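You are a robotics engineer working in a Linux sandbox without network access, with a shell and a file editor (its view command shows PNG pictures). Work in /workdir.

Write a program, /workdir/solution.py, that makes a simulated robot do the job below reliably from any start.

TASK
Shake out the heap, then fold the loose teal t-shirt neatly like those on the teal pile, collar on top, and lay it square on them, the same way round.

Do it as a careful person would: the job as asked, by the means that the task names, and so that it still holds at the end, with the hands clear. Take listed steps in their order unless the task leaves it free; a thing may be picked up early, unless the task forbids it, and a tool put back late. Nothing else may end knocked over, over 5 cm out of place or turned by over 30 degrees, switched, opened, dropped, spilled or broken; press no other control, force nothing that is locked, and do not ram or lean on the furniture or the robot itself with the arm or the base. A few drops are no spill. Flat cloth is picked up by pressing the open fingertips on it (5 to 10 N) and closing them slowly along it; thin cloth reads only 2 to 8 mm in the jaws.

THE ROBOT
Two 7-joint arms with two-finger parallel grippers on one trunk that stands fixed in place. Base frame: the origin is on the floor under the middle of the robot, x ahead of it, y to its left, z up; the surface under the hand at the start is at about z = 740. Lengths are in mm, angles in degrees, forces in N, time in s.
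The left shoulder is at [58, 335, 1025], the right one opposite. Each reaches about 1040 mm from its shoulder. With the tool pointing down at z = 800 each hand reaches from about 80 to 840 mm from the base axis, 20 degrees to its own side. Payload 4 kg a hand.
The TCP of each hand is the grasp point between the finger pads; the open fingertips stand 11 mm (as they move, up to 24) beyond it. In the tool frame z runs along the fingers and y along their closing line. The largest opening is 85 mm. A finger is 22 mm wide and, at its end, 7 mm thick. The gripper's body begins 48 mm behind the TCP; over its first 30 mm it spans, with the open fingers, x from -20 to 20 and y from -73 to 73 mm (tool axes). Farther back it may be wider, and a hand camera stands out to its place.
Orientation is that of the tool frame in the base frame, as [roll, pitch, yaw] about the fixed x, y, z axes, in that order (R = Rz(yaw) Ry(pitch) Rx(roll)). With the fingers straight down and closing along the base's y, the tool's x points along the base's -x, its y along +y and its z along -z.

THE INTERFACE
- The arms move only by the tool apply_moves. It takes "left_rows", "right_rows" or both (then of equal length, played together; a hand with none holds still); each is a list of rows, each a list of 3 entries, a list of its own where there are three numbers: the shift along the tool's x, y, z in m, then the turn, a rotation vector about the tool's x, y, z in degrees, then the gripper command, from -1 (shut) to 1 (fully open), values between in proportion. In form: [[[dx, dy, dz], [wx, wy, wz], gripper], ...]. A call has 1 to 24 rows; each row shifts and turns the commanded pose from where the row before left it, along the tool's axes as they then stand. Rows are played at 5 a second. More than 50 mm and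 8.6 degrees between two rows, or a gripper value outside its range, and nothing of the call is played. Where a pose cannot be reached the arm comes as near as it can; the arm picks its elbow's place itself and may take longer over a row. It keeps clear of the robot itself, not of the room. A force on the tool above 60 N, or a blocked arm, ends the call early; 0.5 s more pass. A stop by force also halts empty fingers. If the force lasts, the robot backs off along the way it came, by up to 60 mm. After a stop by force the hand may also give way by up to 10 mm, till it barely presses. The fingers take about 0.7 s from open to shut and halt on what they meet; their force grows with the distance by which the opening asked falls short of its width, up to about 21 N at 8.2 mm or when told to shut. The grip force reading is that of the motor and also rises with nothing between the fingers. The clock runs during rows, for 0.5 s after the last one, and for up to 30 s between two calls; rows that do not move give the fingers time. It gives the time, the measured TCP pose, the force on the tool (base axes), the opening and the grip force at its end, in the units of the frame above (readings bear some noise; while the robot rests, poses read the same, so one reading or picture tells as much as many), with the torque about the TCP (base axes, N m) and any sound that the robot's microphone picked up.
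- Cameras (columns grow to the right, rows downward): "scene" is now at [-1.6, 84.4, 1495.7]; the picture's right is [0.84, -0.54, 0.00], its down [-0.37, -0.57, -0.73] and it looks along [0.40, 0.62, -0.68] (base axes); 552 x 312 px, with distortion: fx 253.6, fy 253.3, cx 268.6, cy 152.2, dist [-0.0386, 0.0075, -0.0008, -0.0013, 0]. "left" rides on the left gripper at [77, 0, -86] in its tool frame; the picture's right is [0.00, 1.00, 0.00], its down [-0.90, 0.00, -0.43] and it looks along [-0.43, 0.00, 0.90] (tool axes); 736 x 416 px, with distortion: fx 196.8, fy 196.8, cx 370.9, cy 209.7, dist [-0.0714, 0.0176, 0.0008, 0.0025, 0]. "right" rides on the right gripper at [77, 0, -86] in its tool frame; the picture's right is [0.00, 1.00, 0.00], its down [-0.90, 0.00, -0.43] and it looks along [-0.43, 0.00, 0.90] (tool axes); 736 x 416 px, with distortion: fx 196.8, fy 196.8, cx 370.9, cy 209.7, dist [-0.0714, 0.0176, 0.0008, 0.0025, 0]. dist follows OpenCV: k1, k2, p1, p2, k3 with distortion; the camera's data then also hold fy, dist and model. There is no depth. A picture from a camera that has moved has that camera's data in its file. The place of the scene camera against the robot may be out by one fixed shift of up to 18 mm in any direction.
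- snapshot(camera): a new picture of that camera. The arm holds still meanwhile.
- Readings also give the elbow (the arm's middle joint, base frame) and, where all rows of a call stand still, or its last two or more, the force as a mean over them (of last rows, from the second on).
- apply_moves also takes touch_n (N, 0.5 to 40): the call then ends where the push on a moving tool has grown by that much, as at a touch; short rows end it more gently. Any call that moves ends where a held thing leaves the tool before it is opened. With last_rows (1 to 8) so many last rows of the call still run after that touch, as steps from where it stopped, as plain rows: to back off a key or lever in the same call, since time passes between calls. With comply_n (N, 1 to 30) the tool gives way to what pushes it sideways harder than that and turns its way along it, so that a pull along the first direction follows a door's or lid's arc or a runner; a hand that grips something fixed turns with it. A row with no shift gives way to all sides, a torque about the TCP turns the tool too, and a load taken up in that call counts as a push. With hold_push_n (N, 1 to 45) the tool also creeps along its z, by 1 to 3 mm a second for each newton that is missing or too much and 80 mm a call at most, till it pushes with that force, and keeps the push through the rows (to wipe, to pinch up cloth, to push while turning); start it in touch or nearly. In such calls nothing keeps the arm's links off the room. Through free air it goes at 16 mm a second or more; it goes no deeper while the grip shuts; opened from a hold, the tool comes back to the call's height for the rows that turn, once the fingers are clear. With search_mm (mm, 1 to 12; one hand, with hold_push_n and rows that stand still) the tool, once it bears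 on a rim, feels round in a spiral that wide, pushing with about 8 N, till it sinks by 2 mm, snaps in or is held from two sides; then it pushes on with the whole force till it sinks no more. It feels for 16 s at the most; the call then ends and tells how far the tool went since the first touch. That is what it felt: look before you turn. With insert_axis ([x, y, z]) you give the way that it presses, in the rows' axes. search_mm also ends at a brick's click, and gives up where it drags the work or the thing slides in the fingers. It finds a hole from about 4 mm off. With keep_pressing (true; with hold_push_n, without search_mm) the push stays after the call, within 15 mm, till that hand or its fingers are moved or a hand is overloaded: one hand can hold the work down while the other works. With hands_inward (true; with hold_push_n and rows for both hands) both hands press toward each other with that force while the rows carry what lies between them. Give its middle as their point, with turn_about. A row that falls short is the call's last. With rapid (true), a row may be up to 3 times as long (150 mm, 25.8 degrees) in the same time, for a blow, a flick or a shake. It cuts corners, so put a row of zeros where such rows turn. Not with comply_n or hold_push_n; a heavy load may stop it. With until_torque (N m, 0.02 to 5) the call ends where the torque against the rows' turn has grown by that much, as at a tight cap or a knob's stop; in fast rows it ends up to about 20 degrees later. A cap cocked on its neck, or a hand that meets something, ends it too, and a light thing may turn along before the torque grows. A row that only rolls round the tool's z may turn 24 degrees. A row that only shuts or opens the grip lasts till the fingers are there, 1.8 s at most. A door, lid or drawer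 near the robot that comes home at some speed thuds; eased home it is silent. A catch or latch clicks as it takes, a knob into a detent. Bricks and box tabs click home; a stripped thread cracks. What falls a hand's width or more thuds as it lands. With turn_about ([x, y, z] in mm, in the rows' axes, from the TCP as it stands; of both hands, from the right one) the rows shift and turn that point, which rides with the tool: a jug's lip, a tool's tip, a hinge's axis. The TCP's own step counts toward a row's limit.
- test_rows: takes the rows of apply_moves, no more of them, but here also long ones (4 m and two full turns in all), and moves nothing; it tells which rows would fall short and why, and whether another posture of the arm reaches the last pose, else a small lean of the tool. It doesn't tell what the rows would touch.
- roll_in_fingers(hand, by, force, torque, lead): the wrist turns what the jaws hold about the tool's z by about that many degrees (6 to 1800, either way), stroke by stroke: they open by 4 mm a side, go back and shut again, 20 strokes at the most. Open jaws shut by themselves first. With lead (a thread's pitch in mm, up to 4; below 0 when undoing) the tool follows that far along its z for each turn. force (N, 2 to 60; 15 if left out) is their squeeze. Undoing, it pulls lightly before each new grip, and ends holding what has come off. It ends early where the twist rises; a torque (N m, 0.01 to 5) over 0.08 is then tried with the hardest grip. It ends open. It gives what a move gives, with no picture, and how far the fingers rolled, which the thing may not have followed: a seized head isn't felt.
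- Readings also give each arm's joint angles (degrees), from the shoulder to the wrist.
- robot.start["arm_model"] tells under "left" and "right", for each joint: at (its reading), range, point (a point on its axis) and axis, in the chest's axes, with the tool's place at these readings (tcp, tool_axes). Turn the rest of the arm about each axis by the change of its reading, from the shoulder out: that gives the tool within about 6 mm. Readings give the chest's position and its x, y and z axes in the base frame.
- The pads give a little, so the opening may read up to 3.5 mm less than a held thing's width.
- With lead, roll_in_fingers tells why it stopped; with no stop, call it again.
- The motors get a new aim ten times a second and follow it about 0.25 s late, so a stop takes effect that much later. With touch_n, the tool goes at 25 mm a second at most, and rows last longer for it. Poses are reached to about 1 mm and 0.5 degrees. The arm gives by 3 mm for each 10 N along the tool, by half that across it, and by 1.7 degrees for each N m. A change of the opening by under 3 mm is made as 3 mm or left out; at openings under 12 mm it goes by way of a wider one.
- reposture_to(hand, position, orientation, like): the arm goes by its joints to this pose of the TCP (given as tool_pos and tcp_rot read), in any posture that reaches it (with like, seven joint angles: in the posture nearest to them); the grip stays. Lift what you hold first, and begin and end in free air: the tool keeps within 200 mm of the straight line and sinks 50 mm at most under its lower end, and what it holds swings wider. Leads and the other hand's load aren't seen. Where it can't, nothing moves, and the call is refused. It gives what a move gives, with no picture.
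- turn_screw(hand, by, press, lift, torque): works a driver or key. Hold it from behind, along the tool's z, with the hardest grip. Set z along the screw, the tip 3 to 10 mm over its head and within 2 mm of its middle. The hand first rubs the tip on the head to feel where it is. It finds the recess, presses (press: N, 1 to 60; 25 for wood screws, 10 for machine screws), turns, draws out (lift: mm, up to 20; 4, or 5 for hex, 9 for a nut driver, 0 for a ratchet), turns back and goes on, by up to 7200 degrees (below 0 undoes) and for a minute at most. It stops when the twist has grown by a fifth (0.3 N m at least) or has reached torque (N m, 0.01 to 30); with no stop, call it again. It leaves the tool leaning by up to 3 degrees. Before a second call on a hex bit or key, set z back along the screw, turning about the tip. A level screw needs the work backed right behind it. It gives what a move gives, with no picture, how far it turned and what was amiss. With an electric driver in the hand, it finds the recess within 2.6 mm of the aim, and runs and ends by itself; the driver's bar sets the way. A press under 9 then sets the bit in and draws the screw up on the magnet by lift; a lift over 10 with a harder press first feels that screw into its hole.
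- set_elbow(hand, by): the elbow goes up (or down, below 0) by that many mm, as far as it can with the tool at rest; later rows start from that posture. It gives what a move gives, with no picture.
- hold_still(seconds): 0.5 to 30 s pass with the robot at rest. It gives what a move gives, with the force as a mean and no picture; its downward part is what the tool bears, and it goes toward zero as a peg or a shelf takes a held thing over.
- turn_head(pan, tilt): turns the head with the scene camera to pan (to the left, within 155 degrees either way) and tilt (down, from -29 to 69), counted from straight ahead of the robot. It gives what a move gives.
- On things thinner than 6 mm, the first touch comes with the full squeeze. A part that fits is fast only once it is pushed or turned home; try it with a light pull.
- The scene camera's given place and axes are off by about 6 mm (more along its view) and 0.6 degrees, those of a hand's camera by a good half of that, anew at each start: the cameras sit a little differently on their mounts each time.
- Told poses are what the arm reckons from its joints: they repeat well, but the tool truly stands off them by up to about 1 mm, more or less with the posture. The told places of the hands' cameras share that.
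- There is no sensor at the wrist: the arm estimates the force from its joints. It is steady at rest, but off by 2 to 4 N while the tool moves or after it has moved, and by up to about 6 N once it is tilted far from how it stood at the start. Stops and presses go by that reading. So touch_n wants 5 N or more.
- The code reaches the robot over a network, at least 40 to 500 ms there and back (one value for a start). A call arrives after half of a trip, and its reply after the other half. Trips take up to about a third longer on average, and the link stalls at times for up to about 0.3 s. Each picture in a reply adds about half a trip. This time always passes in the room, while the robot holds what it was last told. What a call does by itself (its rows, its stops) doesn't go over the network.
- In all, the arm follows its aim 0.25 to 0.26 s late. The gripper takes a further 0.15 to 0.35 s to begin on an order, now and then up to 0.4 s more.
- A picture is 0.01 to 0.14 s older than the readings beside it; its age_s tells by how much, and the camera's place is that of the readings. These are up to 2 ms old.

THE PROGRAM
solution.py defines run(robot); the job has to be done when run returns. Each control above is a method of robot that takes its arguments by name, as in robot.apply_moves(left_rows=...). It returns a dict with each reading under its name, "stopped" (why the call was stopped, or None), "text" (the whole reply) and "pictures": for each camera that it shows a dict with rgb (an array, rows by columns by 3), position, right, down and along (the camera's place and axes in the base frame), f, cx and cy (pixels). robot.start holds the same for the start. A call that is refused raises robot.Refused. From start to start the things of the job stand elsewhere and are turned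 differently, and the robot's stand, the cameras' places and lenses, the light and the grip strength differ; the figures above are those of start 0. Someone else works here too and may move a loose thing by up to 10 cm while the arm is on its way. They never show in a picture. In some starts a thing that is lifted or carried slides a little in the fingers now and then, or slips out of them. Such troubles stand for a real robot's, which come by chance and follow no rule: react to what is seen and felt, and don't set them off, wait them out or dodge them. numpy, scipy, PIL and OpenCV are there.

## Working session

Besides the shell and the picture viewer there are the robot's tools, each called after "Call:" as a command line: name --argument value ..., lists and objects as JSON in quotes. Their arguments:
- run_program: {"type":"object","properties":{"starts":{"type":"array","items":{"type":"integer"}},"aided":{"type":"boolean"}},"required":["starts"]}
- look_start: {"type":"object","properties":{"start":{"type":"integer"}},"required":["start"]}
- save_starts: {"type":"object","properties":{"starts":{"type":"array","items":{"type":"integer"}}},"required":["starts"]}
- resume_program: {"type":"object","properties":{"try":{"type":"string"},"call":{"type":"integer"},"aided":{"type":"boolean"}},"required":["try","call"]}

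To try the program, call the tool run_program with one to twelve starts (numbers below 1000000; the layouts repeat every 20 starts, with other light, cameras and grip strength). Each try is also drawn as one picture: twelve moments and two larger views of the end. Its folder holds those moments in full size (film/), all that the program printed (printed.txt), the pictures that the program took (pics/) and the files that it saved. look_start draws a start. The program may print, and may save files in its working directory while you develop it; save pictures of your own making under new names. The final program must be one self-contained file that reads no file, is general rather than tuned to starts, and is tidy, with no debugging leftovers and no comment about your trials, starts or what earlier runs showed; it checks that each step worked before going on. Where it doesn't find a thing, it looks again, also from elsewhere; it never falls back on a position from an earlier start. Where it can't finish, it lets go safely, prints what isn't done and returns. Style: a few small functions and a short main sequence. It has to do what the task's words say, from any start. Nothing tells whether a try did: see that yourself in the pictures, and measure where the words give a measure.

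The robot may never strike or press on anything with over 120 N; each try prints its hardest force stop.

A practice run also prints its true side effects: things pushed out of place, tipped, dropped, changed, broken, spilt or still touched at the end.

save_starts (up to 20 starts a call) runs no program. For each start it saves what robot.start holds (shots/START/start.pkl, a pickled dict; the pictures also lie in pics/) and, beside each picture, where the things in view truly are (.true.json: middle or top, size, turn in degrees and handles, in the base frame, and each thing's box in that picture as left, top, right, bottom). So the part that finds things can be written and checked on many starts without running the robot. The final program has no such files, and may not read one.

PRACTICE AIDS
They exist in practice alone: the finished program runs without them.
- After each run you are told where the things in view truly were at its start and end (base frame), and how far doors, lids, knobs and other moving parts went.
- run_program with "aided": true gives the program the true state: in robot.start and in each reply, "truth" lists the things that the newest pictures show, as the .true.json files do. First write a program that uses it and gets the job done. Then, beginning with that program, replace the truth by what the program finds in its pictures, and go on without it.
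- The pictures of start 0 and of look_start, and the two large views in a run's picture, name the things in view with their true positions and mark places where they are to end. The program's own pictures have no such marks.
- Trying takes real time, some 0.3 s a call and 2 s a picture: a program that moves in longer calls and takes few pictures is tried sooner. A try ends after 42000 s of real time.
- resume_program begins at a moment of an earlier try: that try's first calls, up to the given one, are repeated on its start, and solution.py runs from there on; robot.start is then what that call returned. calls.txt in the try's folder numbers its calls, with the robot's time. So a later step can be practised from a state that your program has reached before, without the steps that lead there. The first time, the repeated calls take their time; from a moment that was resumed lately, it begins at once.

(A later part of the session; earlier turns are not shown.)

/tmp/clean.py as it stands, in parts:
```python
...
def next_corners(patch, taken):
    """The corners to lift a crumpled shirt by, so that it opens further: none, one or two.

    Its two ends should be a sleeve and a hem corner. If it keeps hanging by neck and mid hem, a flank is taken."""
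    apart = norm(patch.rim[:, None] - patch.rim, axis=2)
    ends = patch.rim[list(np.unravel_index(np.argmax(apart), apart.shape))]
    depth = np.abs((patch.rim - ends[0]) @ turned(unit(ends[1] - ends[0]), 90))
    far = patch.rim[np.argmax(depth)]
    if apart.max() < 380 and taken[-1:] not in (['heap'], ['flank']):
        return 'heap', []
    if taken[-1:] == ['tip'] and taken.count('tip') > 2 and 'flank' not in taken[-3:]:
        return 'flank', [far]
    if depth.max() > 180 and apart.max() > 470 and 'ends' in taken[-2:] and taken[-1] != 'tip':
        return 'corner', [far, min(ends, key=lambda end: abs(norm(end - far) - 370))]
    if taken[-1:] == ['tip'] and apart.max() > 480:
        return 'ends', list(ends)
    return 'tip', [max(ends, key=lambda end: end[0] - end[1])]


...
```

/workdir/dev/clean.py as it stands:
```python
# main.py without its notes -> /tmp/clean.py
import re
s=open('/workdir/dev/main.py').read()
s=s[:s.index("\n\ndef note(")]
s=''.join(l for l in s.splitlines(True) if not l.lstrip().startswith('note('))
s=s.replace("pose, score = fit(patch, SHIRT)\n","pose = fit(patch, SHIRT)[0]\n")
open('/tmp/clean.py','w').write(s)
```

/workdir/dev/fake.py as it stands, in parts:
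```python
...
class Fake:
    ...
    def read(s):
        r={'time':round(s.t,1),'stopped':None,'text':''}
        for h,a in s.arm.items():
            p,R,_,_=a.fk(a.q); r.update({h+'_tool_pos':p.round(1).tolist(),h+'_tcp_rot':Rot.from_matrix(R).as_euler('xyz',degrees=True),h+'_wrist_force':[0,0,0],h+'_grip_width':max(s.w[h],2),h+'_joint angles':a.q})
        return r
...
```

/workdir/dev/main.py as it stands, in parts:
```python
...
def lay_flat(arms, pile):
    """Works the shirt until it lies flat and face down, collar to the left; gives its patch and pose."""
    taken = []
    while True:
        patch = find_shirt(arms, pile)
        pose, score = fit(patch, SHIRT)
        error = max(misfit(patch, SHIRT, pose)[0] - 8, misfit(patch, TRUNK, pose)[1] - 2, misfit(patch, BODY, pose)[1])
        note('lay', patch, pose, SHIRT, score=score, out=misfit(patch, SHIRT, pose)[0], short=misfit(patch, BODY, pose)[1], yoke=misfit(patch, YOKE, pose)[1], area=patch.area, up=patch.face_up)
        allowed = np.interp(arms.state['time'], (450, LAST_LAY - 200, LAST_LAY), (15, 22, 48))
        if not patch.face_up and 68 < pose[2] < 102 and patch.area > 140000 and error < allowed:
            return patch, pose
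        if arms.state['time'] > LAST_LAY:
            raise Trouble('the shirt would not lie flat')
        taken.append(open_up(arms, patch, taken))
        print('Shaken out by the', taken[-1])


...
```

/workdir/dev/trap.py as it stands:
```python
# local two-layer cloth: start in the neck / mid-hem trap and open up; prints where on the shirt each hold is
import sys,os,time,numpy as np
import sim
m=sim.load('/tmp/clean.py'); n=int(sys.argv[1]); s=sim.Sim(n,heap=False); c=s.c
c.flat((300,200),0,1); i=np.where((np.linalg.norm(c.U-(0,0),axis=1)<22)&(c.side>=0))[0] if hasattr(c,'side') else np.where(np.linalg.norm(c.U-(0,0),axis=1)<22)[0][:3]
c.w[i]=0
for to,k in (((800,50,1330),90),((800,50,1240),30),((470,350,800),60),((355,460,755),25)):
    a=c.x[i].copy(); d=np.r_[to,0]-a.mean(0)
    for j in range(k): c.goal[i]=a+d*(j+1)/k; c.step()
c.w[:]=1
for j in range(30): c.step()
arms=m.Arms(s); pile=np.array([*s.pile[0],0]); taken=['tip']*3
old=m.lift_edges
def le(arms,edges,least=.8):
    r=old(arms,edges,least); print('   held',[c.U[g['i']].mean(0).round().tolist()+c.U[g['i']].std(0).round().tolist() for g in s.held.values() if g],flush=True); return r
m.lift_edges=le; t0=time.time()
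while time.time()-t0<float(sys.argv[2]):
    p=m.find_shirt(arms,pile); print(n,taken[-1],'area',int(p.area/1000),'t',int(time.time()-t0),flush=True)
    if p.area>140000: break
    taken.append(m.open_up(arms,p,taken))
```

```bash
cd /workdir; ls; ls tries 2>/dev/null | tail -5; for d in $(ls -d tries/0{19,20,21}* 2>/dev/null); do for f in $(find $d -name printed.txt | sort); do echo -n "$(dirname $f | xargs basename): "; grep -E "Shaken|afresh|Not done" $f | sed -e 's/Shaken out by the //' -e 's/.*afresh.*/|/' -e 's/Not done.*/FAIL/' | tr '\n' ' '; echo; done; done
```

```text
dev
pics
runs
shots
solution.py
start0
```

```bash
cd /workdir; ls runs | tail -40 | tr '\n' ' '; for f in $(find runs -name printed.txt | sort | tail -36); do echo -n "$(dirname $f): "; grep -E "Shaken|afresh|Not done" $f | sed -e 's/Shaken out by the //' -e 's/.*afresh.*/|/' -e 's/Not done.*/FAIL/' | tr '\n' ' '; echo; done
```

```text
018_start92 018_start93 018_start94 018_start95 019_start100 019_start101 019_start102 019_start103 019_start104 019_start105 019_start106 019_start107 019_start96 019_start97 019_start98 019_start99 020_start108 020_start109 020_start110 020_start111 020_start112 020_start113 020_start114 020_start115 020_start116 020_start117 020_start118 020_start119 021_start120 021_start121 021_start122 021_start123 021_start124 021_start125 021_start126 021_start127 021_start128 021_start129 021_start130 021_start131 runs/019_start100: heap tip ends corner hem top side top side | heap tip ends corner top side | heap tip ends corner corner tip corner top tip ends FAIL 
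runs/019_start101: heap tip ends hem top side hem top side top side 
runs/019_start102: heap tip ends corner top side top side 
runs/019_start103: heap tip ends corner hem top side hem top side top side 
runs/019_start104: heap tip ends corner hem top side hem top side hem top side 
runs/019_start105: heap tip ends corner top side | heap tip ends corner hem top side 
runs/019_start106: heap tip corner hem top side hem side top side top side top side 
runs/019_start107: heap tip ends top side 
runs/019_start96: heap tip ends top side 
runs/019_start97: heap tip ends top side hem top side top side 
runs/019_start98: heap tip ends corner top side hem top side top side hem top side hem top side hem top tip ends top side hem top side 
runs/019_start99: heap tip ends corner corner top side | tip corner tip ends corner hem hem hem hem hem side tip ends corner top side hem top FAIL 
runs/020_start108: heap tip ends tip ends corner hem hem hem top side top side hem side top side top side 
runs/020_start109: heap tip ends corner top side top side top side top side top side top side 
runs/020_start110: heap tip ends top side 
runs/020_start111: heap tip ends top side 
runs/020_start112: heap tip corner top tip ends corner hem top side top side | tip ends top side hem side top side 
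runs/020_start113: heap tip ends corner hem side 
runs/020_start114: heap tip ends top side top side top side top side 
runs/020_start115: heap tip ends top side 
runs/020_start116: heap tip ends corner top side top side top side top side top side top side top side top side top side top side top side top side top side top side top side top side top side top side top side 
runs/020_start117: heap tip ends top side top side top side top side top side 
runs/020_start118: heap tip ends corner top side 
runs/020_start119: heap tip ends corner top side top side top side top side 
runs/021_start120: heap tip ends tip ends corner top side top side top side hem side top side top side top side top side top side top side 
runs/021_start121: heap tip ends corner top side top side top side 
runs/021_start122: heap tip ends corner hem side top side top side top side 
runs/021_start123: heap tip corner tip ends corner hem side top side top side top side 
runs/021_start124: heap tip corner hem top side top side top side top side top side 
runs/021_start125: heap tip ends tip ends corner hem tip ends corner top tip ends corner corner tip ends corner hem hem tip ends corner corner hem tip ends corner hem tip ends corner corner hem tip ends corner top side 
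runs/021_start126: heap tip ends corner top side top side 
runs/021_start127: heap tip ends corner top side top side top side hem top side top side top side 
runs/021_start128: heap tip ends corner top hem hem top side top side top side top side top side 
runs/021_start129: heap tip ends tip ends corner top side | heap tip ends corner tip tip ends corner corner tip ends corner corner tip ends corner corner tip ends corner tip ends corner hem tip tip ends tip ends corner corner hem tip ends top side top side top side FAIL 
runs/021_start130: heap tip ends top side | heap tip ends corner top side | tip corner top tip ends corner top side 
runs/021_start131: heap tip corner tip corner hem hem top side hem side top side 
```

```bash
cd /workdir/dev; python - <<'E'
s=open('main.py').read()
a="if taken[-1:] == ['tip'] and taken.count('tip') > 2 and 'flank' not in taken[-3:]:"
b="if taken[-1:] == ['tip'] and taken.count('ends') > taken.count('flank') + 1:"
assert a in s
open('main.py','w').write(s.replace(a,b))
t=open('trap.py').read()
open('trap.py','w').write(t.replace("taken=['tip']*3","taken=['tip','ends','tip','ends','tip']"))
E
python clean.py; diff clean_r021.py /tmp/clean.py; (LAYERS=2 timeout 330 python trap.py 1 220 > /tmp/t1.log 2>&1 &) ; LAYERS=2 timeout 330 python trap.py 2 220 > /tmp/t2.log 2>&1; sleep 15; cat /tmp/t1.log /tmp/t2.log
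```

```text
637c637,639
<     """The corners to lift a crumpled shirt by, so that it opens further: none, one or two."""
---
>     """The corners to lift a crumpled shirt by, so that it opens further: none, one or two.
> 
>     Its two ends should be a sleeve and a hem corner. If it keeps hanging by neck and mid hem, a flank is taken."""
641c643,644
<     if apart.max() < 380 and taken[-1:] != ['heap']:
---
>     far = patch.rim[np.argmax(depth)]
>     if apart.max() < 380 and taken[-1:] not in (['heap'], ['flank']):
643,644c646,648
<     if depth.max() > 180 and apart.max() > 470 and (taken[-1:] in (['tip'], ['ends']) or taken[-2:-1] == ['ends']):
<         far = patch.rim[np.argmax(depth)]
---
>     if taken[-1:] == ['tip'] and taken.count('ends') > taken.count('flank') + 1:
>         return 'flank', [far]
>     if depth.max() > 180 and apart.max() > 470 and 'ends' in taken[-2:] and taken[-1] != 'tip':
721a726
>     even = np.abs(patch.sides(pose, 370)).max() < 118
726c731
<     straight = out < 22 and abs(width - WIDTH + 9) < 24 and at_hem > WIDTH - 40
---
>     straight = even and out < 22 and abs(width - WIDTH + 9) < 24 and at_hem > WIDTH - 40
1 tip area 76 t 1
   held [[19.0, 67.0, 51.0, 96.0]]
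1 flank area 52 t 12
   held [[-196.0, 355.0, 36.0, 16.0]]
1 tip area 59 t 24
   held [[133.0, 32.0, 26.0, 24.0]]
1 tip area 78 t 36
   held [[-178.0, 376.0, 22.0, 15.0]]
1 tip area 93 t 47
   held [[133.0, 30.0, 24.0, 23.0]]
1 tip area 77 t 59
   held [[135.0, 17.0, 27.0, 16.0], [-235.0, 357.0, 12.0, 7.0]]
1 ends area 98 t 72
   held [[-238.0, 356.0, 19.0, 17.0]]
1 tip area 73 t 86
   held [[127.0, 21.0, 31.0, 19.0]]
1 flank area 68 t 98
   held [[-186.0, 365.0, 57.0, 27.0]]
1 tip area 70 t 109
   held [[88.0, 19.0, 33.0, 15.0]]
1 tip area 69 t 120
   held [[-108.0, 413.0, 27.0, 17.0]]
1 tip area 84 t 132
   held [[134.0, 25.0, 38.0, 18.0]]
1 tip area 72 t 145
  !! singularleft t 0 call 0 [ -28.   -1.   -1.   97.    1.   86. -142.]
2 tip area 77 t 1
   held [[-3.0, 15.0, 18.0, 11.0]]
2 flank area 70 t 12
   held [[41.0, 432.0, 16.0, 27.0]]
2 tip area 76 t 23
   held [[14.0, 14.0, 47.0, 11.0]]
2 tip area 73 t 35
   held [[-53.0, 429.0, 15.0, 26.0]]
2 tip area 65 t 47
   held [[72.0, 19.0, 40.0, 18.0]]
2 tip area 66 t 60
   held [[-89.0, 428.0, 8.0, 21.0]]
2 tip area 73 t 72
   held [[81.0, 18.0, 102.0, 18.0]]
2 tip area 60 t 84
   held [[-29.0, 449.0, 51.0, 13.0]]
2 tip area 73 t 96
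   held [[-148.0, 11.0, 12.0, 12.0]]
2 tip area 75 t 106
   held [[-157.0, 17.0, 13.0, 16.0], [81.0, 443.0, 20.0, 19.0]]
2 ends area 93 t 119
   held [[156.0, 16.0, 11.0, 12.0], [236.0, 369.0, 17.0, 10.0]]
2 corner area 166 t 130
```

```bash
cd /workdir/dev; cat e21.py; python e21.py; grep -n "HEM_GOAL\|^COLLAR\|^LENGTH" main.py
```

```text
# true end data of run 021
D={
120:([460,844,794],[[552,908,798],[568,866,791],[471,857,792],[489,825,806]],[568,898,789],[470,853,-64],[482,853,-67],[480,846,-68]),
121:([453,827,794],[[557,821,796],[531,759,795],[468,838,792],[458,792,802]],[564,806,793],[448,835,-104],[457,820,-104],[452,820,-106]),
122:([506,803,793],[[569,909,795],[633,813,792],[505,845,799],[537,773,800]],[612,843,788],[510,812,-71],[522,814,-73],[516,807,-73]),
123:([453,852,792],[[543,935,791],[572,856,790],[434,870,795],[478,812,796]],[569,903,789],[458,861,-72],[472,860,-72],None),
124:([461,868,794],[[570,873,789],[577,817,795],[486,863,797],[456,827,798]],[572,850,790],[470,869,-97],[479,856,-98],None),
125:([458,735,795],[[556,804,799],[584,740,797],[447,781,790],[484,711,794]],[553,784,793],[465,735,-66],[474,735,-68],[467,722,-69]),
126:([473,771,793],[[578,863,790],[605,795,791],[421,770,796],[493,728,795]],[574,814,788],[473,773,-66],[483,773,-68],[479,759,-69]),
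127:([489,747,794],[[579,814,787],[596,790,794],[490,753,786],[516,725,794]],[590,803,798],[495,749,-60],[505,749,-61],[507,743,-61]),
128:([487,842,795],[[595,884,793],[579,760,795],[525,845,794],[481,823,806]],[593,792,801],[500,838,-113],[508,832,-113],[503,830,-116]),
129:([498,885,794],[[622,898,799],[607,799,795],[491,859,793],[513,847,799]],[614,873,798],[494,895,-100],[508,879,-98],[505,873,-104]),
130:([427,864,795],[[523,934,793],[530,808,791],[448,879,786],[433,824,796]],[542,854,790],[440,866,-96],[453,859,-93],None),
131:([446,776,794],[[560,822,799],[541,726,792],[463,809,797],[461,737,793]],[561,778,789],[454,780,-94],[462,771,-95],None),
}
35:LENGTH, WIDTH, PILE_HEIGHT = 236, 208, 41
36:COLLAR = 464                                   # mean x of the collar end
37:HEM_GOAL = 451                                 # x to which the hem is folded up
767:    starts, goals = arms.tips(), np.c_[HEM_GOAL - (held[:, 0] - hem), places - places.mean()]
```

```bash
cd /workdir/dev; python clean.py; cp main.py main_r022.py; cp /tmp/clean.py clean_r022.py; cp /tmp/clean.py ../solution.py; python -c "import ast;ast.parse(open('../solution.py').read())"; awk 'length>120' ../solution.py | wc -l; grep -n "note(" ../solution.py | wc -l
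```

```text
0
0
```

Call:
run_program --starts '[132,133,134,135,136,137,138,139,140,141,142,143]' --aided false

```text
start 132: the program ran to its end; ended at 325 s after 146 calls; force stops 0; side effects: none; picture: runs/022_start132/film.png
truly, at the start (base frame, mm): teal t-shirt middle [535.0, 451.0, 772.0], its own corners (two of the hem, then the upper outer ends) [[479.0, 482.0, 742.0], [544.0, 445.0, 741.0], [582.0, 341.0, 741.0], [464.0, 406.0, 741.0]], the middle of its top edge [542.0, 333.0, 744.0], 18% lying open; folded teal t-shirt middle [421.0, 824.0, 771.0], turned -91.0 degrees; folded teal t-shirt middle [430.0, 826.0, 750.0], turned -94.0 degrees
truly, at the end (base frame, mm): teal t-shirt middle [405.0, 835.0, 795.0], its own corners (two of the hem, then the upper outer ends) [[497.0, 874.0, 794.0], [534.0, 808.0, 795.0], [419.0, 864.0, 791.0], [392.0, 851.0, 792.0]], the middle of its top edge [515.0, 847.0, 794.0], 28% lying open; folded teal t-shirt middle [413.0, 833.0, 771.0], turned -88.0 degrees; folded teal t-shirt middle [423.0, 831.0, 750.0], turned -89.0 degrees
Shaken out by the heap
Shaken out by the tip
Shaken out by the ends
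Shaken out by the top
Shaken out by the side
Shaken out by the hem
Shaken out by the side
The shirt lies folded on the pile.

start 133: the program ran to its end; ended at 273 s after 125 calls; force stops 0; side effects: none; picture: runs/022_start133/film.png
truly, at the start (base frame, mm): teal t-shirt middle [563.0, 441.0, 772.0], its own corners (two of the hem, then the upper outer ends) [[609.0, 486.0, 742.0], [555.0, 433.0, 741.0], [444.0, 426.0, 741.0], [539.0, 521.0, 741.0]], the middle of its top edge [448.0, 467.0, 744.0], 18% lying open; folded teal t-shirt middle [477.0, 779.0, 771.0], turned -101.0 degrees; folded teal t-shirt middle [487.0, 775.0, 750.0], turned -103.0 degrees
truly, at the end (base frame, mm): teal t-shirt middle [458.0, 795.0, 795.0], its own corners (two of the hem, then the upper outer ends) [[562.0, 840.0, 793.0], [559.0, 740.0, 793.0], [473.0, 820.0, 786.0], [468.0, 777.0, 800.0]], the middle of its top edge [570.0, 778.0, 789.0], 27% lying open; folded teal t-shirt middle [474.0, 788.0, 771.0], turned -98.0 degrees; folded teal t-shirt middle [483.0, 777.0, 750.0], turned -99.0 degrees
Shaken out by the heap
Shaken out by the tip
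Shaken out by the ends
Shaken out by the top
Shaken out by the side
The shirt lies folded on the pile.

start 134: the program ran to its end; ended at 421 s after 165 calls; force stops 0; side effects: none; picture: runs/022_start134/film.png
truly, at the start (base frame, mm): teal t-shirt middle [544.0, 416.0, 772.0], its own corners (two of the hem, then the upper outer ends) [[572.0, 358.0, 742.0], [539.0, 426.0, 741.0], [569.0, 534.0, 741.0], [628.0, 412.0, 741.0]], the middle of its top edge [607.0, 517.0, 744.0], 18% lying open; folded teal t-shirt middle [507.0, 717.0, 771.0], turned -58.0 degrees; folded teal t-shirt middle [513.0, 726.0, 750.0], turned -60.0 degrees
truly, at the end (base frame, mm): teal t-shirt middle [498.0, 711.0, 794.0], its own corners (two of the hem, then the upper outer ends) [[564.0, 774.0, 792.0], [614.0, 765.0, 793.0], [509.0, 730.0, 794.0], [518.0, 706.0, 800.0]], the middle of its top edge [584.0, 785.0, 792.0], 27% lying open; folded teal t-shirt middle [499.0, 718.0, 771.0], turned -53.0 degrees; folded teal t-shirt middle [508.0, 717.0, 750.0], turned -55.0 degrees
Shaken out by the heap
Shaken out by the tip
Shaken out by the ends
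Shaken out by the top
Shaken out by the side
Shaken out by the top
Shaken out by the side
Shaken out by the top
Shaken out by the side
The shirt lies folded on the pile.

start 135: the program ran to its end; ended at 351 s after 138 calls; force stops 0; side effects: none; picture: runs/022_start135/film.png
truly, at the start (base frame, mm): teal t-shirt middle [527.0, 441.0, 772.0], its own corners (two of the hem, then the upper outer ends) [[464.0, 431.0, 742.0], [538.0, 443.0, 741.0], [632.0, 384.0, 741.0], [499.0, 362.0, 741.0]], the middle of its top edge [605.0, 352.0, 744.0], 18% lying open; folded teal t-shirt middle [463.0, 717.0, 771.0], turned -90.0 degrees; folded teal t-shirt middle [472.0, 721.0, 750.0], turned -92.0 degrees
truly, at the end (base frame, mm): teal t-shirt middle [438.0, 731.0, 795.0], its own corners (two of the hem, then the upper outer ends) [[548.0, 757.0, 794.0], [559.0, 673.0, 796.0], [446.0, 726.0, 797.0], [447.0, 726.0, 805.0]], the middle of its top edge [554.0, 721.0, 796.0], 25% lying open; folded teal t-shirt middle [457.0, 728.0, 771.0], turned -86.0 degrees; folded teal t-shirt middle [469.0, 727.0, 750.0], turned -88.0 degrees
Shaken out by the heap
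Shaken out by the tip
Shaken out by the ends
Shaken out by the corner
Shaken out by the top
Shaken out by the side
The shirt lies folded on the pile.

start 136: the program ran to its end; ended at 293 s after 135 calls; force stops 0; side effects: none; picture: runs/022_start136/film.png
truly, at the start (base frame, mm): teal t-shirt middle [526.0, 439.0, 772.0], its own corners (two of the hem, then the upper outer ends) [[465.0, 420.0, 742.0], [537.0, 442.0, 741.0], [639.0, 397.0, 741.0], [510.0, 357.0, 741.0]], the middle of its top edge [616.0, 362.0, 744.0], 18% lying open; folded teal t-shirt middle [514.0, 747.0, 771.0], turned -87.0 degrees; folded teal t-shirt middle [523.0, 752.0, 750.0], turned -90.0 degrees
truly, at the end (base frame, mm): teal t-shirt middle [503.0, 753.0, 795.0], its own corners (two of the hem, then the upper outer ends) [[598.0, 784.0, 798.0], [622.0, 724.0, 798.0], [538.0, 761.0, 795.0], [521.0, 720.0, 801.0]], the middle of its top edge [609.0, 756.0, 788.0], 26% lying open; folded teal t-shirt middle [510.0, 755.0, 771.0], turned -87.0 degrees; folded teal t-shirt middle [522.0, 754.0, 750.0], turned -88.0 degrees
Shaken out by the heap
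Shaken out by the tip
Shaken out by the ends
Shaken out by the corner
Shaken out by the top
Shaken out by the side
The shirt lies folded on the pile.

start 137: the program ran to its end; ended at 1152 s after 455 calls; force stops 0; side effects: none; picture: runs/022_start137/film.png
truly, at the start (base frame, mm): teal t-shirt middle [563.0, 429.0, 772.0], its own corners (two of the hem, then the upper outer ends) [[627.0, 438.0, 742.0], [552.0, 427.0, 741.0], [458.0, 487.0, 741.0], [591.0, 507.0, 741.0]], the middle of its top edge [485.0, 518.0, 744.0], 18% lying open
truly, at the end (base frame, mm): teal t-shirt middle [443.0, 726.0, 794.0], its own corners (two of the hem, then the upper outer ends) [[541.0, 756.0, 793.0], [562.0, 698.0, 792.0], [468.0, 724.0, 786.0], [452.0, 682.0, 794.0]], the middle of its top edge [559.0, 739.0, 789.0], 28% lying open; folded teal t-shirt middle [448.0, 732.0, 771.0], turned -91.0 degrees; folded teal t-shirt middle [456.0, 726.0, 750.0], turned -92.0 degrees
Shaken out by the heap
Shaken out by the tip
Shaken out by the ends
Shaken out by the corner
Shaken out by the hem
Shaken out by the top
Shaken out by the side
Shaken out by the top
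Shaken out by the side
Shaken out by the top
Shaken out by the side
Shaken out by the hem
Shaken out by the top
Shaken out by the side
Shaken out by the top
Shaken out by the side
Shaken out by the top
Shaken out by the side
Shaken out by the top
Shaken out by the side
Shaken out by the hem
Shaken out by the side
Shaken out by the top
Shaken out by the side
Shaken out by the top
Shaken out by the side
Shaken out by the top
Shaken out by the side
Shaken out by the hem
Shaken out by the top
Shaken out by the side
Shaken out by the top
Shaken out by the side
Shaken out by the top
Shaken out by the side
Shaken out by the top
Shaken out by the side
The shirt lies folded on the pile.

start 138: the program ran to its end; ended at 299 s after 143 calls; force stops 0; side effects: none; picture: runs/022_start138/film.png
truly, at the start (base frame, mm): teal t-shirt middle [526.0, 439.0, 772.0], its own corners (two of the hem, then the upper outer ends) [[464.0, 422.0, 742.0], [537.0, 442.0, 741.0], [638.0, 394.0, 741.0], [508.0, 357.0, 741.0]], the middle of its top edge [614.0, 360.0, 744.0], 18% lying open; folded teal t-shirt middle [513.0, 870.0, 771.0], turned -63.0 degrees; folded teal t-shirt middle [520.0, 879.0, 750.0], turned -66.0 degrees
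truly, at the end (base frame, mm): teal t-shirt middle [486.0, 874.0, 793.0], its own corners (two of the hem, then the upper outer ends) [[561.0, 936.0, 788.0], [612.0, 889.0, 792.0], [527.0, 907.0, 788.0], [496.0, 843.0, 800.0]], the middle of its top edge [590.0, 930.0, 793.0], 28% lying open; folded teal t-shirt middle [505.0, 874.0, 771.0], turned -60.0 degrees; folded teal t-shirt middle [517.0, 877.0, 750.0], turned -61.0 degrees
Shaken out by the heap
Shaken out by the tip
Shaken out by the ends
Shaken out by the top
Shaken out by the side
The shirt lies folded on the pile.

start 139: the program ran to its end; ended at 534 s after 228 calls; force stops 0; side effects: none; picture: runs/022_start139/film.png
truly, at the start (base frame, mm): teal t-shirt middle [542.0, 441.0, 770.0], its own corners (two of the hem, then the upper outer ends) [[532.0, 521.0, 742.0], [512.0, 440.0, 745.0], [459.0, 420.0, 741.0], [603.0, 526.0, 741.0]], the middle of its top edge [557.0, 341.0, 749.0], 17% lying open; folded teal t-shirt middle [444.0, 737.0, 771.0], turned -93.0 degrees; folded teal t-shirt middle [453.0, 738.0, 750.0], turned -95.0 degrees
truly, at the end (base frame, mm): teal t-shirt middle [427.0, 745.0, 793.0], its own corners (two of the hem, then the upper outer ends) [[527.0, 784.0, 792.0], [551.0, 705.0, 794.0], [452.0, 769.0, 788.0], [448.0, 698.0, 796.0]], the middle of its top edge [548.0, 733.0, 789.0], 27% lying open; folded teal t-shirt middle [438.0, 745.0, 771.0], turned -89.0 degrees; folded teal t-shirt middle [446.0, 742.0, 750.0], turned -91.0 degrees
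Shaken out by the heap
Shaken out by the tip
Shaken out by the ends
Shaken out by the top
Shaken out by the side
Shaken out by the hem
Shaken out by the side
Shaken out by the top
Shaken out by the side
Shaken out by the top
Shaken out by the side
Shaken out by the top
Shaken out by the side
Shaken out by the top
Shaken out by the side
The shirt lies folded on the pile.

start 140: the program ran to its end; ended at 1017 s after 410 calls; force stops 0; side effects: none; picture: runs/022_start140/film.png
truly, at the start (base frame, mm): teal t-shirt middle [551.0, 436.0, 770.0], its own corners (two of the hem, then the upper outer ends) [[631.0, 429.0, 742.0], [557.0, 466.0, 745.0], [549.0, 522.0, 741.0], [621.0, 358.0, 741.0]], the middle of its top edge [451.0, 444.0, 749.0], 17% lying open; folded teal t-shirt middle [480.0, 846.0, 771.0], turned -68.0 degrees; folded teal t-shirt middle [488.0, 856.0, 750.0], turned -71.0 degrees
truly, at the end (base frame, mm): teal t-shirt middle [461.0, 853.0, 794.0], its own corners (two of the hem, then the upper outer ends) [[530.0, 931.0, 797.0], [580.0, 877.0, 795.0], [479.0, 850.0, 793.0], [501.0, 810.0, 808.0]], the middle of its top edge [563.0, 906.0, 791.0], 28% lying open; folded teal t-shirt middle [463.0, 860.0, 771.0], turned -63.0 degrees; folded teal t-shirt middle [476.0, 860.0, 750.0], turned -63.0 degrees
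Shaken out by the heap
Shaken out by the tip
Shaken out by the ends
Shaken out by the top
Shaken out by the side
Shaken out by the top
Shaken out by the side
The shirt has not come to lie neatly on the pile; starting afresh.
Shaken out by the tip
Shaken out by the ends
Shaken out by the top
Shaken out by the side
Shaken out by the top
Shaken out by the side
Shaken out by the top
Shaken out by the side
Shaken out by the hem
Shaken out by the side
Shaken out by the top
Shaken out by the side
Shaken out by the top
Shaken out by the side
Shaken out by the top
Shaken out by the side
The shirt lies folded on the pile.

start 141: the program ran to its end; ended at 316 s after 133 calls; force stops 0; side effects: none; picture: runs/022_start141/film.png
truly, at the start (base frame, mm): teal t-shirt middle [540.0, 440.0, 770.0], its own corners (two of the hem, then the upper outer ends) [[500.0, 509.0, 742.0], [512.0, 427.0, 745.0], [471.0, 388.0, 741.0], [564.0, 542.0, 741.0]], the middle of its top edge [592.0, 353.0, 749.0], 17% lying open; folded teal t-shirt middle [452.0, 820.0, 771.0], turned -106.0 degrees; folded teal t-shirt middle [462.0, 819.0, 750.0], turned -108.0 degrees
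truly, at the end (base frame, mm): teal t-shirt middle [445.0, 824.0, 794.0], its own corners (two of the hem, then the upper outer ends) [[563.0, 822.0, 799.0], [554.0, 777.0, 792.0], [456.0, 861.0, 800.0], [437.0, 780.0, 796.0]], the middle of its top edge [554.0, 805.0, 801.0], 26% lying open; folded teal t-shirt middle [451.0, 831.0, 771.0], turned -104.0 degrees; folded teal t-shirt middle [459.0, 816.0, 750.0], turned -104.0 degrees
Shaken out by the heap
Shaken out by the tip
Shaken out by the ends
Shaken out by the corner
Shaken out by the top
Shaken out by the side
The shirt lies folded on the pile.

start 142: the program ran to its end; ended at 436 s after 176 calls; force stops 0; side effects: none; picture: runs/022_start142/film.png
truly, at the start (base frame, mm): teal t-shirt middle [542.0, 441.0, 770.0], its own corners (two of the hem, then the upper outer ends) [[532.0, 521.0, 742.0], [512.0, 440.0, 745.0], [458.0, 421.0, 741.0], [604.0, 526.0, 741.0]], the middle of its top edge [556.0, 341.0, 749.0], 17% lying open; folded teal t-shirt middle [516.0, 807.0, 771.0], turned -73.0 degrees; folded teal t-shirt middle [526.0, 820.0, 750.0], turned -76.0 degrees
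truly, at the end (base frame, mm): teal t-shirt middle [510.0, 807.0, 793.0], its own corners (two of the hem, then the upper outer ends) [[603.0, 883.0, 790.0], [633.0, 818.0, 791.0], [531.0, 844.0, 787.0], [536.0, 775.0, 795.0]], the middle of its top edge [612.0, 842.0, 791.0], 28% lying open; folded teal t-shirt middle [509.0, 812.0, 771.0], turned -70.0 degrees; folded teal t-shirt middle [522.0, 814.0, 750.0], turned -72.0 degrees
Shaken out by the heap
Shaken out by the tip
Shaken out by the ends
Shaken out by the corner
Shaken out by the top
Shaken out by the side
Shaken out by the top
Shaken out by the side
Shaken out by the top
Shaken out by the side
The shirt lies folded on the pile.

start 143: the program ran to its end; ended at 1209 s after 475 calls; force stops 0; side effects: none; picture: runs/022_start143/film.png
truly, at the start (base frame, mm): teal t-shirt middle [545.0, 429.0, 770.0], its own corners (two of the hem, then the upper outer ends) [[524.0, 351.0, 742.0], [574.0, 418.0, 745.0], [630.0, 416.0, 741.0], [456.0, 374.0, 741.0]], the middle of its top edge [571.0, 526.0, 749.0], 18% lying open; folded teal t-shirt middle [464.0, 852.0, 771.0], turned -73.0 degrees; folded teal t-shirt middle [474.0, 865.0, 750.0], turned -76.0 degrees
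truly, at the end (base frame, mm): teal t-shirt middle [453.0, 863.0, 793.0], its own corners (two of the hem, then the upper outer ends) [[549.0, 909.0, 796.0], [580.0, 874.0, 793.0], [426.0, 899.0, 790.0], [476.0, 826.0, 798.0]], the middle of its top edge [561.0, 892.0, 789.0], 27% lying open; folded teal t-shirt middle [457.0, 861.0, 771.0], turned -71.0 degrees; folded teal t-shirt middle [470.0, 865.0, 750.0], turned -72.0 degrees
Shaken out by the heap
Shaken out by the tip
Shaken out by the ends
Shaken out by the top
Shaken out by the side
Shaken out by the top
Shaken out by the side
Shaken out by the top
Shaken out by the side
Shaken out by the hem
Shaken out by the side
Shaken out by the top
Shaken out by the side
The sides have come out crooked; starting afresh.
Shaken out by the tip
Shaken out by the ends
Shaken out by the top
Shaken out by the side
Shaken out by the hem
Shaken out by the side
The sides have come out crooked; starting afresh.
Shaken out by the tip
Shaken out by the ends
Shaken out by the top
Shaken out by the side
Shaken out by the hem
Shaken out by the side
The sides have come out crooked; starting afresh.
Shaken out by the tip
Shaken out by the ends
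Shaken out by the top
Shaken out by the side
Shaken out by the top
Shaken out by the side
The shirt lies folded on the pile.
```

```bash
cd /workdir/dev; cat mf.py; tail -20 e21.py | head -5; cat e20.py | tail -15
```

```text
# mf.py RUN starts : last picture of the pile in the true frame of the top pile shirt
import sys,glob,tv,cv2,numpy as np,importlib
m=tv.m; run=sys.argv[1]; D=importlib.import_module('e'+run[1:]).D; R=[]; K=.72 if len(sys.argv)<9 else .85; box=(-165,165,-150,150)
for s in map(int,sys.argv[2:]):
    mid,c,neck,top,low,st=D[s]; pose=np.array([top[0],top[1],top[2]+90.]); lo=np.array([low[0],low[1],low[2]+90.])
    f=sorted(glob.glob(f'/workdir/runs/{run}_start{s}/pics/*_left.png'))[-1]
    im=tv.crop(tv.load(f),pose,54,K,box); im=np.clip(im*(122/np.median(im[im.min(2)>20])),0,255).astype(np.uint8)
    px=lambda p:np.int32(np.c_[-box[2]-p[:,1],box[1]-p[:,0]]/K)
    O=m.mirrored([(-122,107.5),(122,107.5)])
    for k,col,q in ((0,(255,60,60),pose),(1,(255,255,0),lo)):
        o=m.local(m.placed(O,q),pose)
        for a,b in zip(o,np.roll(o,1,0)):
            for p in px(np.linspace(a,b,80 if k==0 else 30)): im[p[1]%im.shape[0],p[0]%im.shape[1]]=col
    cc=m.local(np.array([x[:2] for x in c+[neck]],float),pose)
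    for i,p in enumerate(px(cc)): cv2.circle(im,tuple(map(int,p)),2,[(255,160,0),(255,0,255),(255,255,255)][i//2],-1)
    print(s,'mean',m.local(np.array(mid[:2],float),pose).round(),'hem',cc[:2].round().tolist(),'sleeve',cc[2:4].round().tolist(),'neck',cc[4].round(),'z',mid[2],neck[2],'lower',m.local(lo[:2],pose).round(),'moved',None if st is None else (np.subtract(top,st)).tolist())
    cv2.putText(im,str(s),(3,14),0,.5,(255,255,0)); R.append(im)
n=4 if len(R)>6 else 3; R+=[R[0]*0]*(-len(R)%n); cv2.imwrite('/tmp/a.jpg',np.vstack([np.hstack(R[i:i+n]) for i in range(0,len(R),n)])[...,::-1],[1,93])
# true end data of run 021
D={
120:([460,844,794],[[552,908,798],[568,866,791],[471,857,792],[489,825,806]],[568,898,789],[470,853,-64],[482,853,-67],[480,846,-68]),
121:([453,827,794],[[557,821,796],[531,759,795],[468,838,792],[458,792,802]],[564,806,793],[448,835,-104],[457,820,-104],[452,820,-106]),
122:([506,803,793],[[569,909,795],[633,813,792],[505,845,799],[537,773,800]],[612,843,788],[510,812,-71],[522,814,-73],[516,807,-73]),
# true end data of run 020
D={
108:([497,840,794],[[609,800,788],[591,757,792],[486,867,786],[503,833,791]],[586,774,789],[501,840,-113],[510,834,-114],None),
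109:([498,881,794],[[606,893,793],[629,823,787],[503,859,795],[484,844,809]],[605,862,789],[501,886,-102],[512,870,-101],None),
110:([431,868,793],[[548,880,791],[533,802,789],[468,927,791],[431,828,803]],[546,834,786],[442,864,-96],[451,855,-97],[445,856,-99]),
111:([446,780,794],[[569,814,797],[555,726,797],[466,777,794],[441,748,795]],[549,776,792],[453,782,-93],[461,775,-94],[460,769,-96]),
112:([412,844,794],[[523,875,794],[530,809,795],[430,880,788],[413,794,795]],[521,854,788],[416,842,-86],[430,846,-85],None),
113:([472,791,793],[[594,806,789],[566,710,793],[497,775,793],[478,748,794]],[589,769,791],[475,787,-98],[485,775,-99],[477,779,-101]),
114:([501,724,793],[[569,802,797],[624,760,792],[526,719,787],[507,733,810]],[609,764,790],[504,721,-56],[511,723,-58],[507,717,-58]),
115:([444,717,794],[[536,812,788],[561,664,794],[450,759,793],[478,688,798]],[561,728,787],[459,725,-87],[470,723,-88],[463,717,-90]),
116:([509,757,793],[[618,786,790],[631,722,790],[489,754,797],[530,715,798]],[633,760,792],[506,754,-85],[519,756,-86],[514,746,-87]),
117:([447,726,794],[[554,757,791],[547,706,790],[474,766,792],[444,695,791]],[560,716,798],[451,727,-91],[459,723,-92],[452,721,-93]),
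118:([493,867,794],[[562,946,790],[615,885,792],[488,891,789],[513,889,795]],[601,915,789],[506,870,-62],[519,873,-62],[513,870,-63]),
119:([430,747,794],[[551,802,796],[537,720,791],[441,757,795],[420,717,802]],[552,747,783],[438,748,-91],[447,743,-91],[443,737,-93]),
}
```

```bash
cd /workdir/dev; cat > e22.py <<'E'
# true end data of run 022
D={
132:([405,835,795],[[497,874,794],[534,808,795],[419,864,791],[392,851,792]],[515,847,794],[413,833,-88],[423,831,-89],[421,824,-91]),
133:([458,795,795],[[562,840,793],[559,740,793],[473,820,786],[468,777,800]],[570,778,789],[474,788,-98],[483,777,-99],[477,779,-101]),
134:([498,711,794],[[564,774,792],[614,765,793],[509,730,794],[518,706,800]],[584,785,792],[499,718,-53],[508,717,-55],[507,717,-58]),
135:([438,731,795],[[548,757,794],[559,673,796],[446,726,797],[447,726,805]],[554,721,796],[457,728,-86],[469,727,-88],[463,717,-90]),
136:([503,753,795],[[598,784,798],[622,724,798],[538,761,795],[521,720,801]],[609,756,788],[510,755,-87],[522,754,-88],[514,747,-87]),
137:([443,726,794],[[541,756,793],[562,698,792],[468,724,786],[452,682,794]],[559,739,789],[448,732,-91],[456,726,-92],None),
138:([486,874,793],[[561,936,788],[612,889,792],[527,907,788],[496,843,800]],[590,930,793],[505,874,-60],[517,877,-61],[513,870,-63]),
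139:([427,745,793],[[527,784,792],[551,705,794],[452,769,788],[448,698,796]],[548,733,789],[438,745,-89],[446,742,-91],[444,737,-93]),
140:([461,853,794],[[530,931,797],[580,877,795],[479,850,793],[501,810,808]],[563,906,791],[463,860,-63],[476,860,-63],[480,846,-68]),
141:([445,824,794],[[563,822,799],[554,777,792],[456,861,800],[437,780,796]],[554,805,801],[451,831,-104],[459,816,-104],[452,820,-106]),
142:([510,807,793],[[603,883,790],[633,818,791],[531,844,787],[536,775,795]],[612,842,791],[509,812,-70],[522,814,-72],[516,807,-73]),
143:([453,863,793],[[549,909,796],[580,874,793],[426,899,790],[476,826,798]],[561,892,789],[457,861,-71],[470,865,-72],[464,852,-73]),
}
E
python mf.py 022 132 133 134 135 136 137; cp /tmp/a.jpg /tmp/a1.jpg; python mf.py 022 138 139 140 141 142 143; cp /tmp/a.jpg /tmp/a2.jpg
```

```text
132 mean [-8.  2.] hem [[85.0, 38.0], [120.0, -29.0]] sleeve [[7.0, 31.0], [-20.0, 19.0]] neck [102.  10.] z 795 794 lower [10. -2.] moved [-8, 9, 3]
133 mean [-17.   5.] hem [[80.0, 64.0], [91.0, -36.0]] sleeve [[-5.0, 32.0], [-4.0, -12.0]] neck [96.  3.] z 795 789 lower [ 10. -10.] moved [-3, 9, 3]
134 mean [-5. -5.] hem [[86.0, 6.0], [120.0, -32.0]] sleeve [[15.0, 4.0], [8.0, -21.0]] neck [108.   2.] z 794 792 lower [ 7. -6.] moved [-8, 1, 5]
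135 mean [-19.   4.] hem [[93.0, 23.0], [98.0, -62.0]] sleeve [[-11.0, -1.0], [-10.0, -1.0]] neck [ 96. -14.] z 795 796 lower [12. -2.] moved [-6, 11, 4]
136 mean [-7. -2.] hem [[89.0, 24.0], [110.0, -37.0]] sleeve [[28.0, 5.0], [9.0, -36.0]] neck [99. -4.] z 795 788 lower [12. -2.] moved [-4, 8, 0]
137 mean [-5. -6.] hem [[93.0, 26.0], [115.0, -32.0]] sleeve [[20.0, -8.0], [5.0, -50.0]] neck [111.   9.] z 794 789 lower [ 8. -6.] moved None
138 mean [-16.   9.] hem [[79.0, 26.0], [100.0, -41.0]] sleeve [[36.0, 18.0], [-23.0, -22.0]] neck [102.   6.] z 793 793 lower [12. -3.] moved [-8, 4, 3]
139 mean [-11.   0.] hem [[90.0, 37.0], [112.0, -42.0]] sleeve [[14.0, 24.0], [9.0, -47.0]] neck [110. -14.] z 793 789 lower [ 8. -3.] moved [-6, 8, 4]
140 mean [-5. -5.] hem [[92.0, 33.0], [112.0, -38.0]] sleeve [[10.0, -16.0], [11.0, -62.0]] neck [110.  -4.] z 794 791 lower [12. -6.] moved [-17, 14, 5]
141 mean [-4. -8.] hem [[111.0, 18.0], [113.0, -27.0]] sleeve [[-2.0, 30.0], [-1.0, -53.0]] neck [106.  -0.] z 794 801 lower [ 11. -13.] moved [-1, 11, 2]
142 mean [-1. -5.] hem [[113.0, 35.0], [119.0, -37.0]] sleeve [[32.0, 23.0], [13.0, -44.0]] neck [107.  -7.] z 793 791 lower [13. -3.] moved [-7, 5, 3]
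143 mean [-3.  3.] hem [[103.0, 15.0], [121.0, -28.0]] sleeve [[-17.0, 46.0], [7.0, -39.0]] neck [108.  -5.] z 793 789 lower [14. -0.] moved [-7, 9, 2]
```

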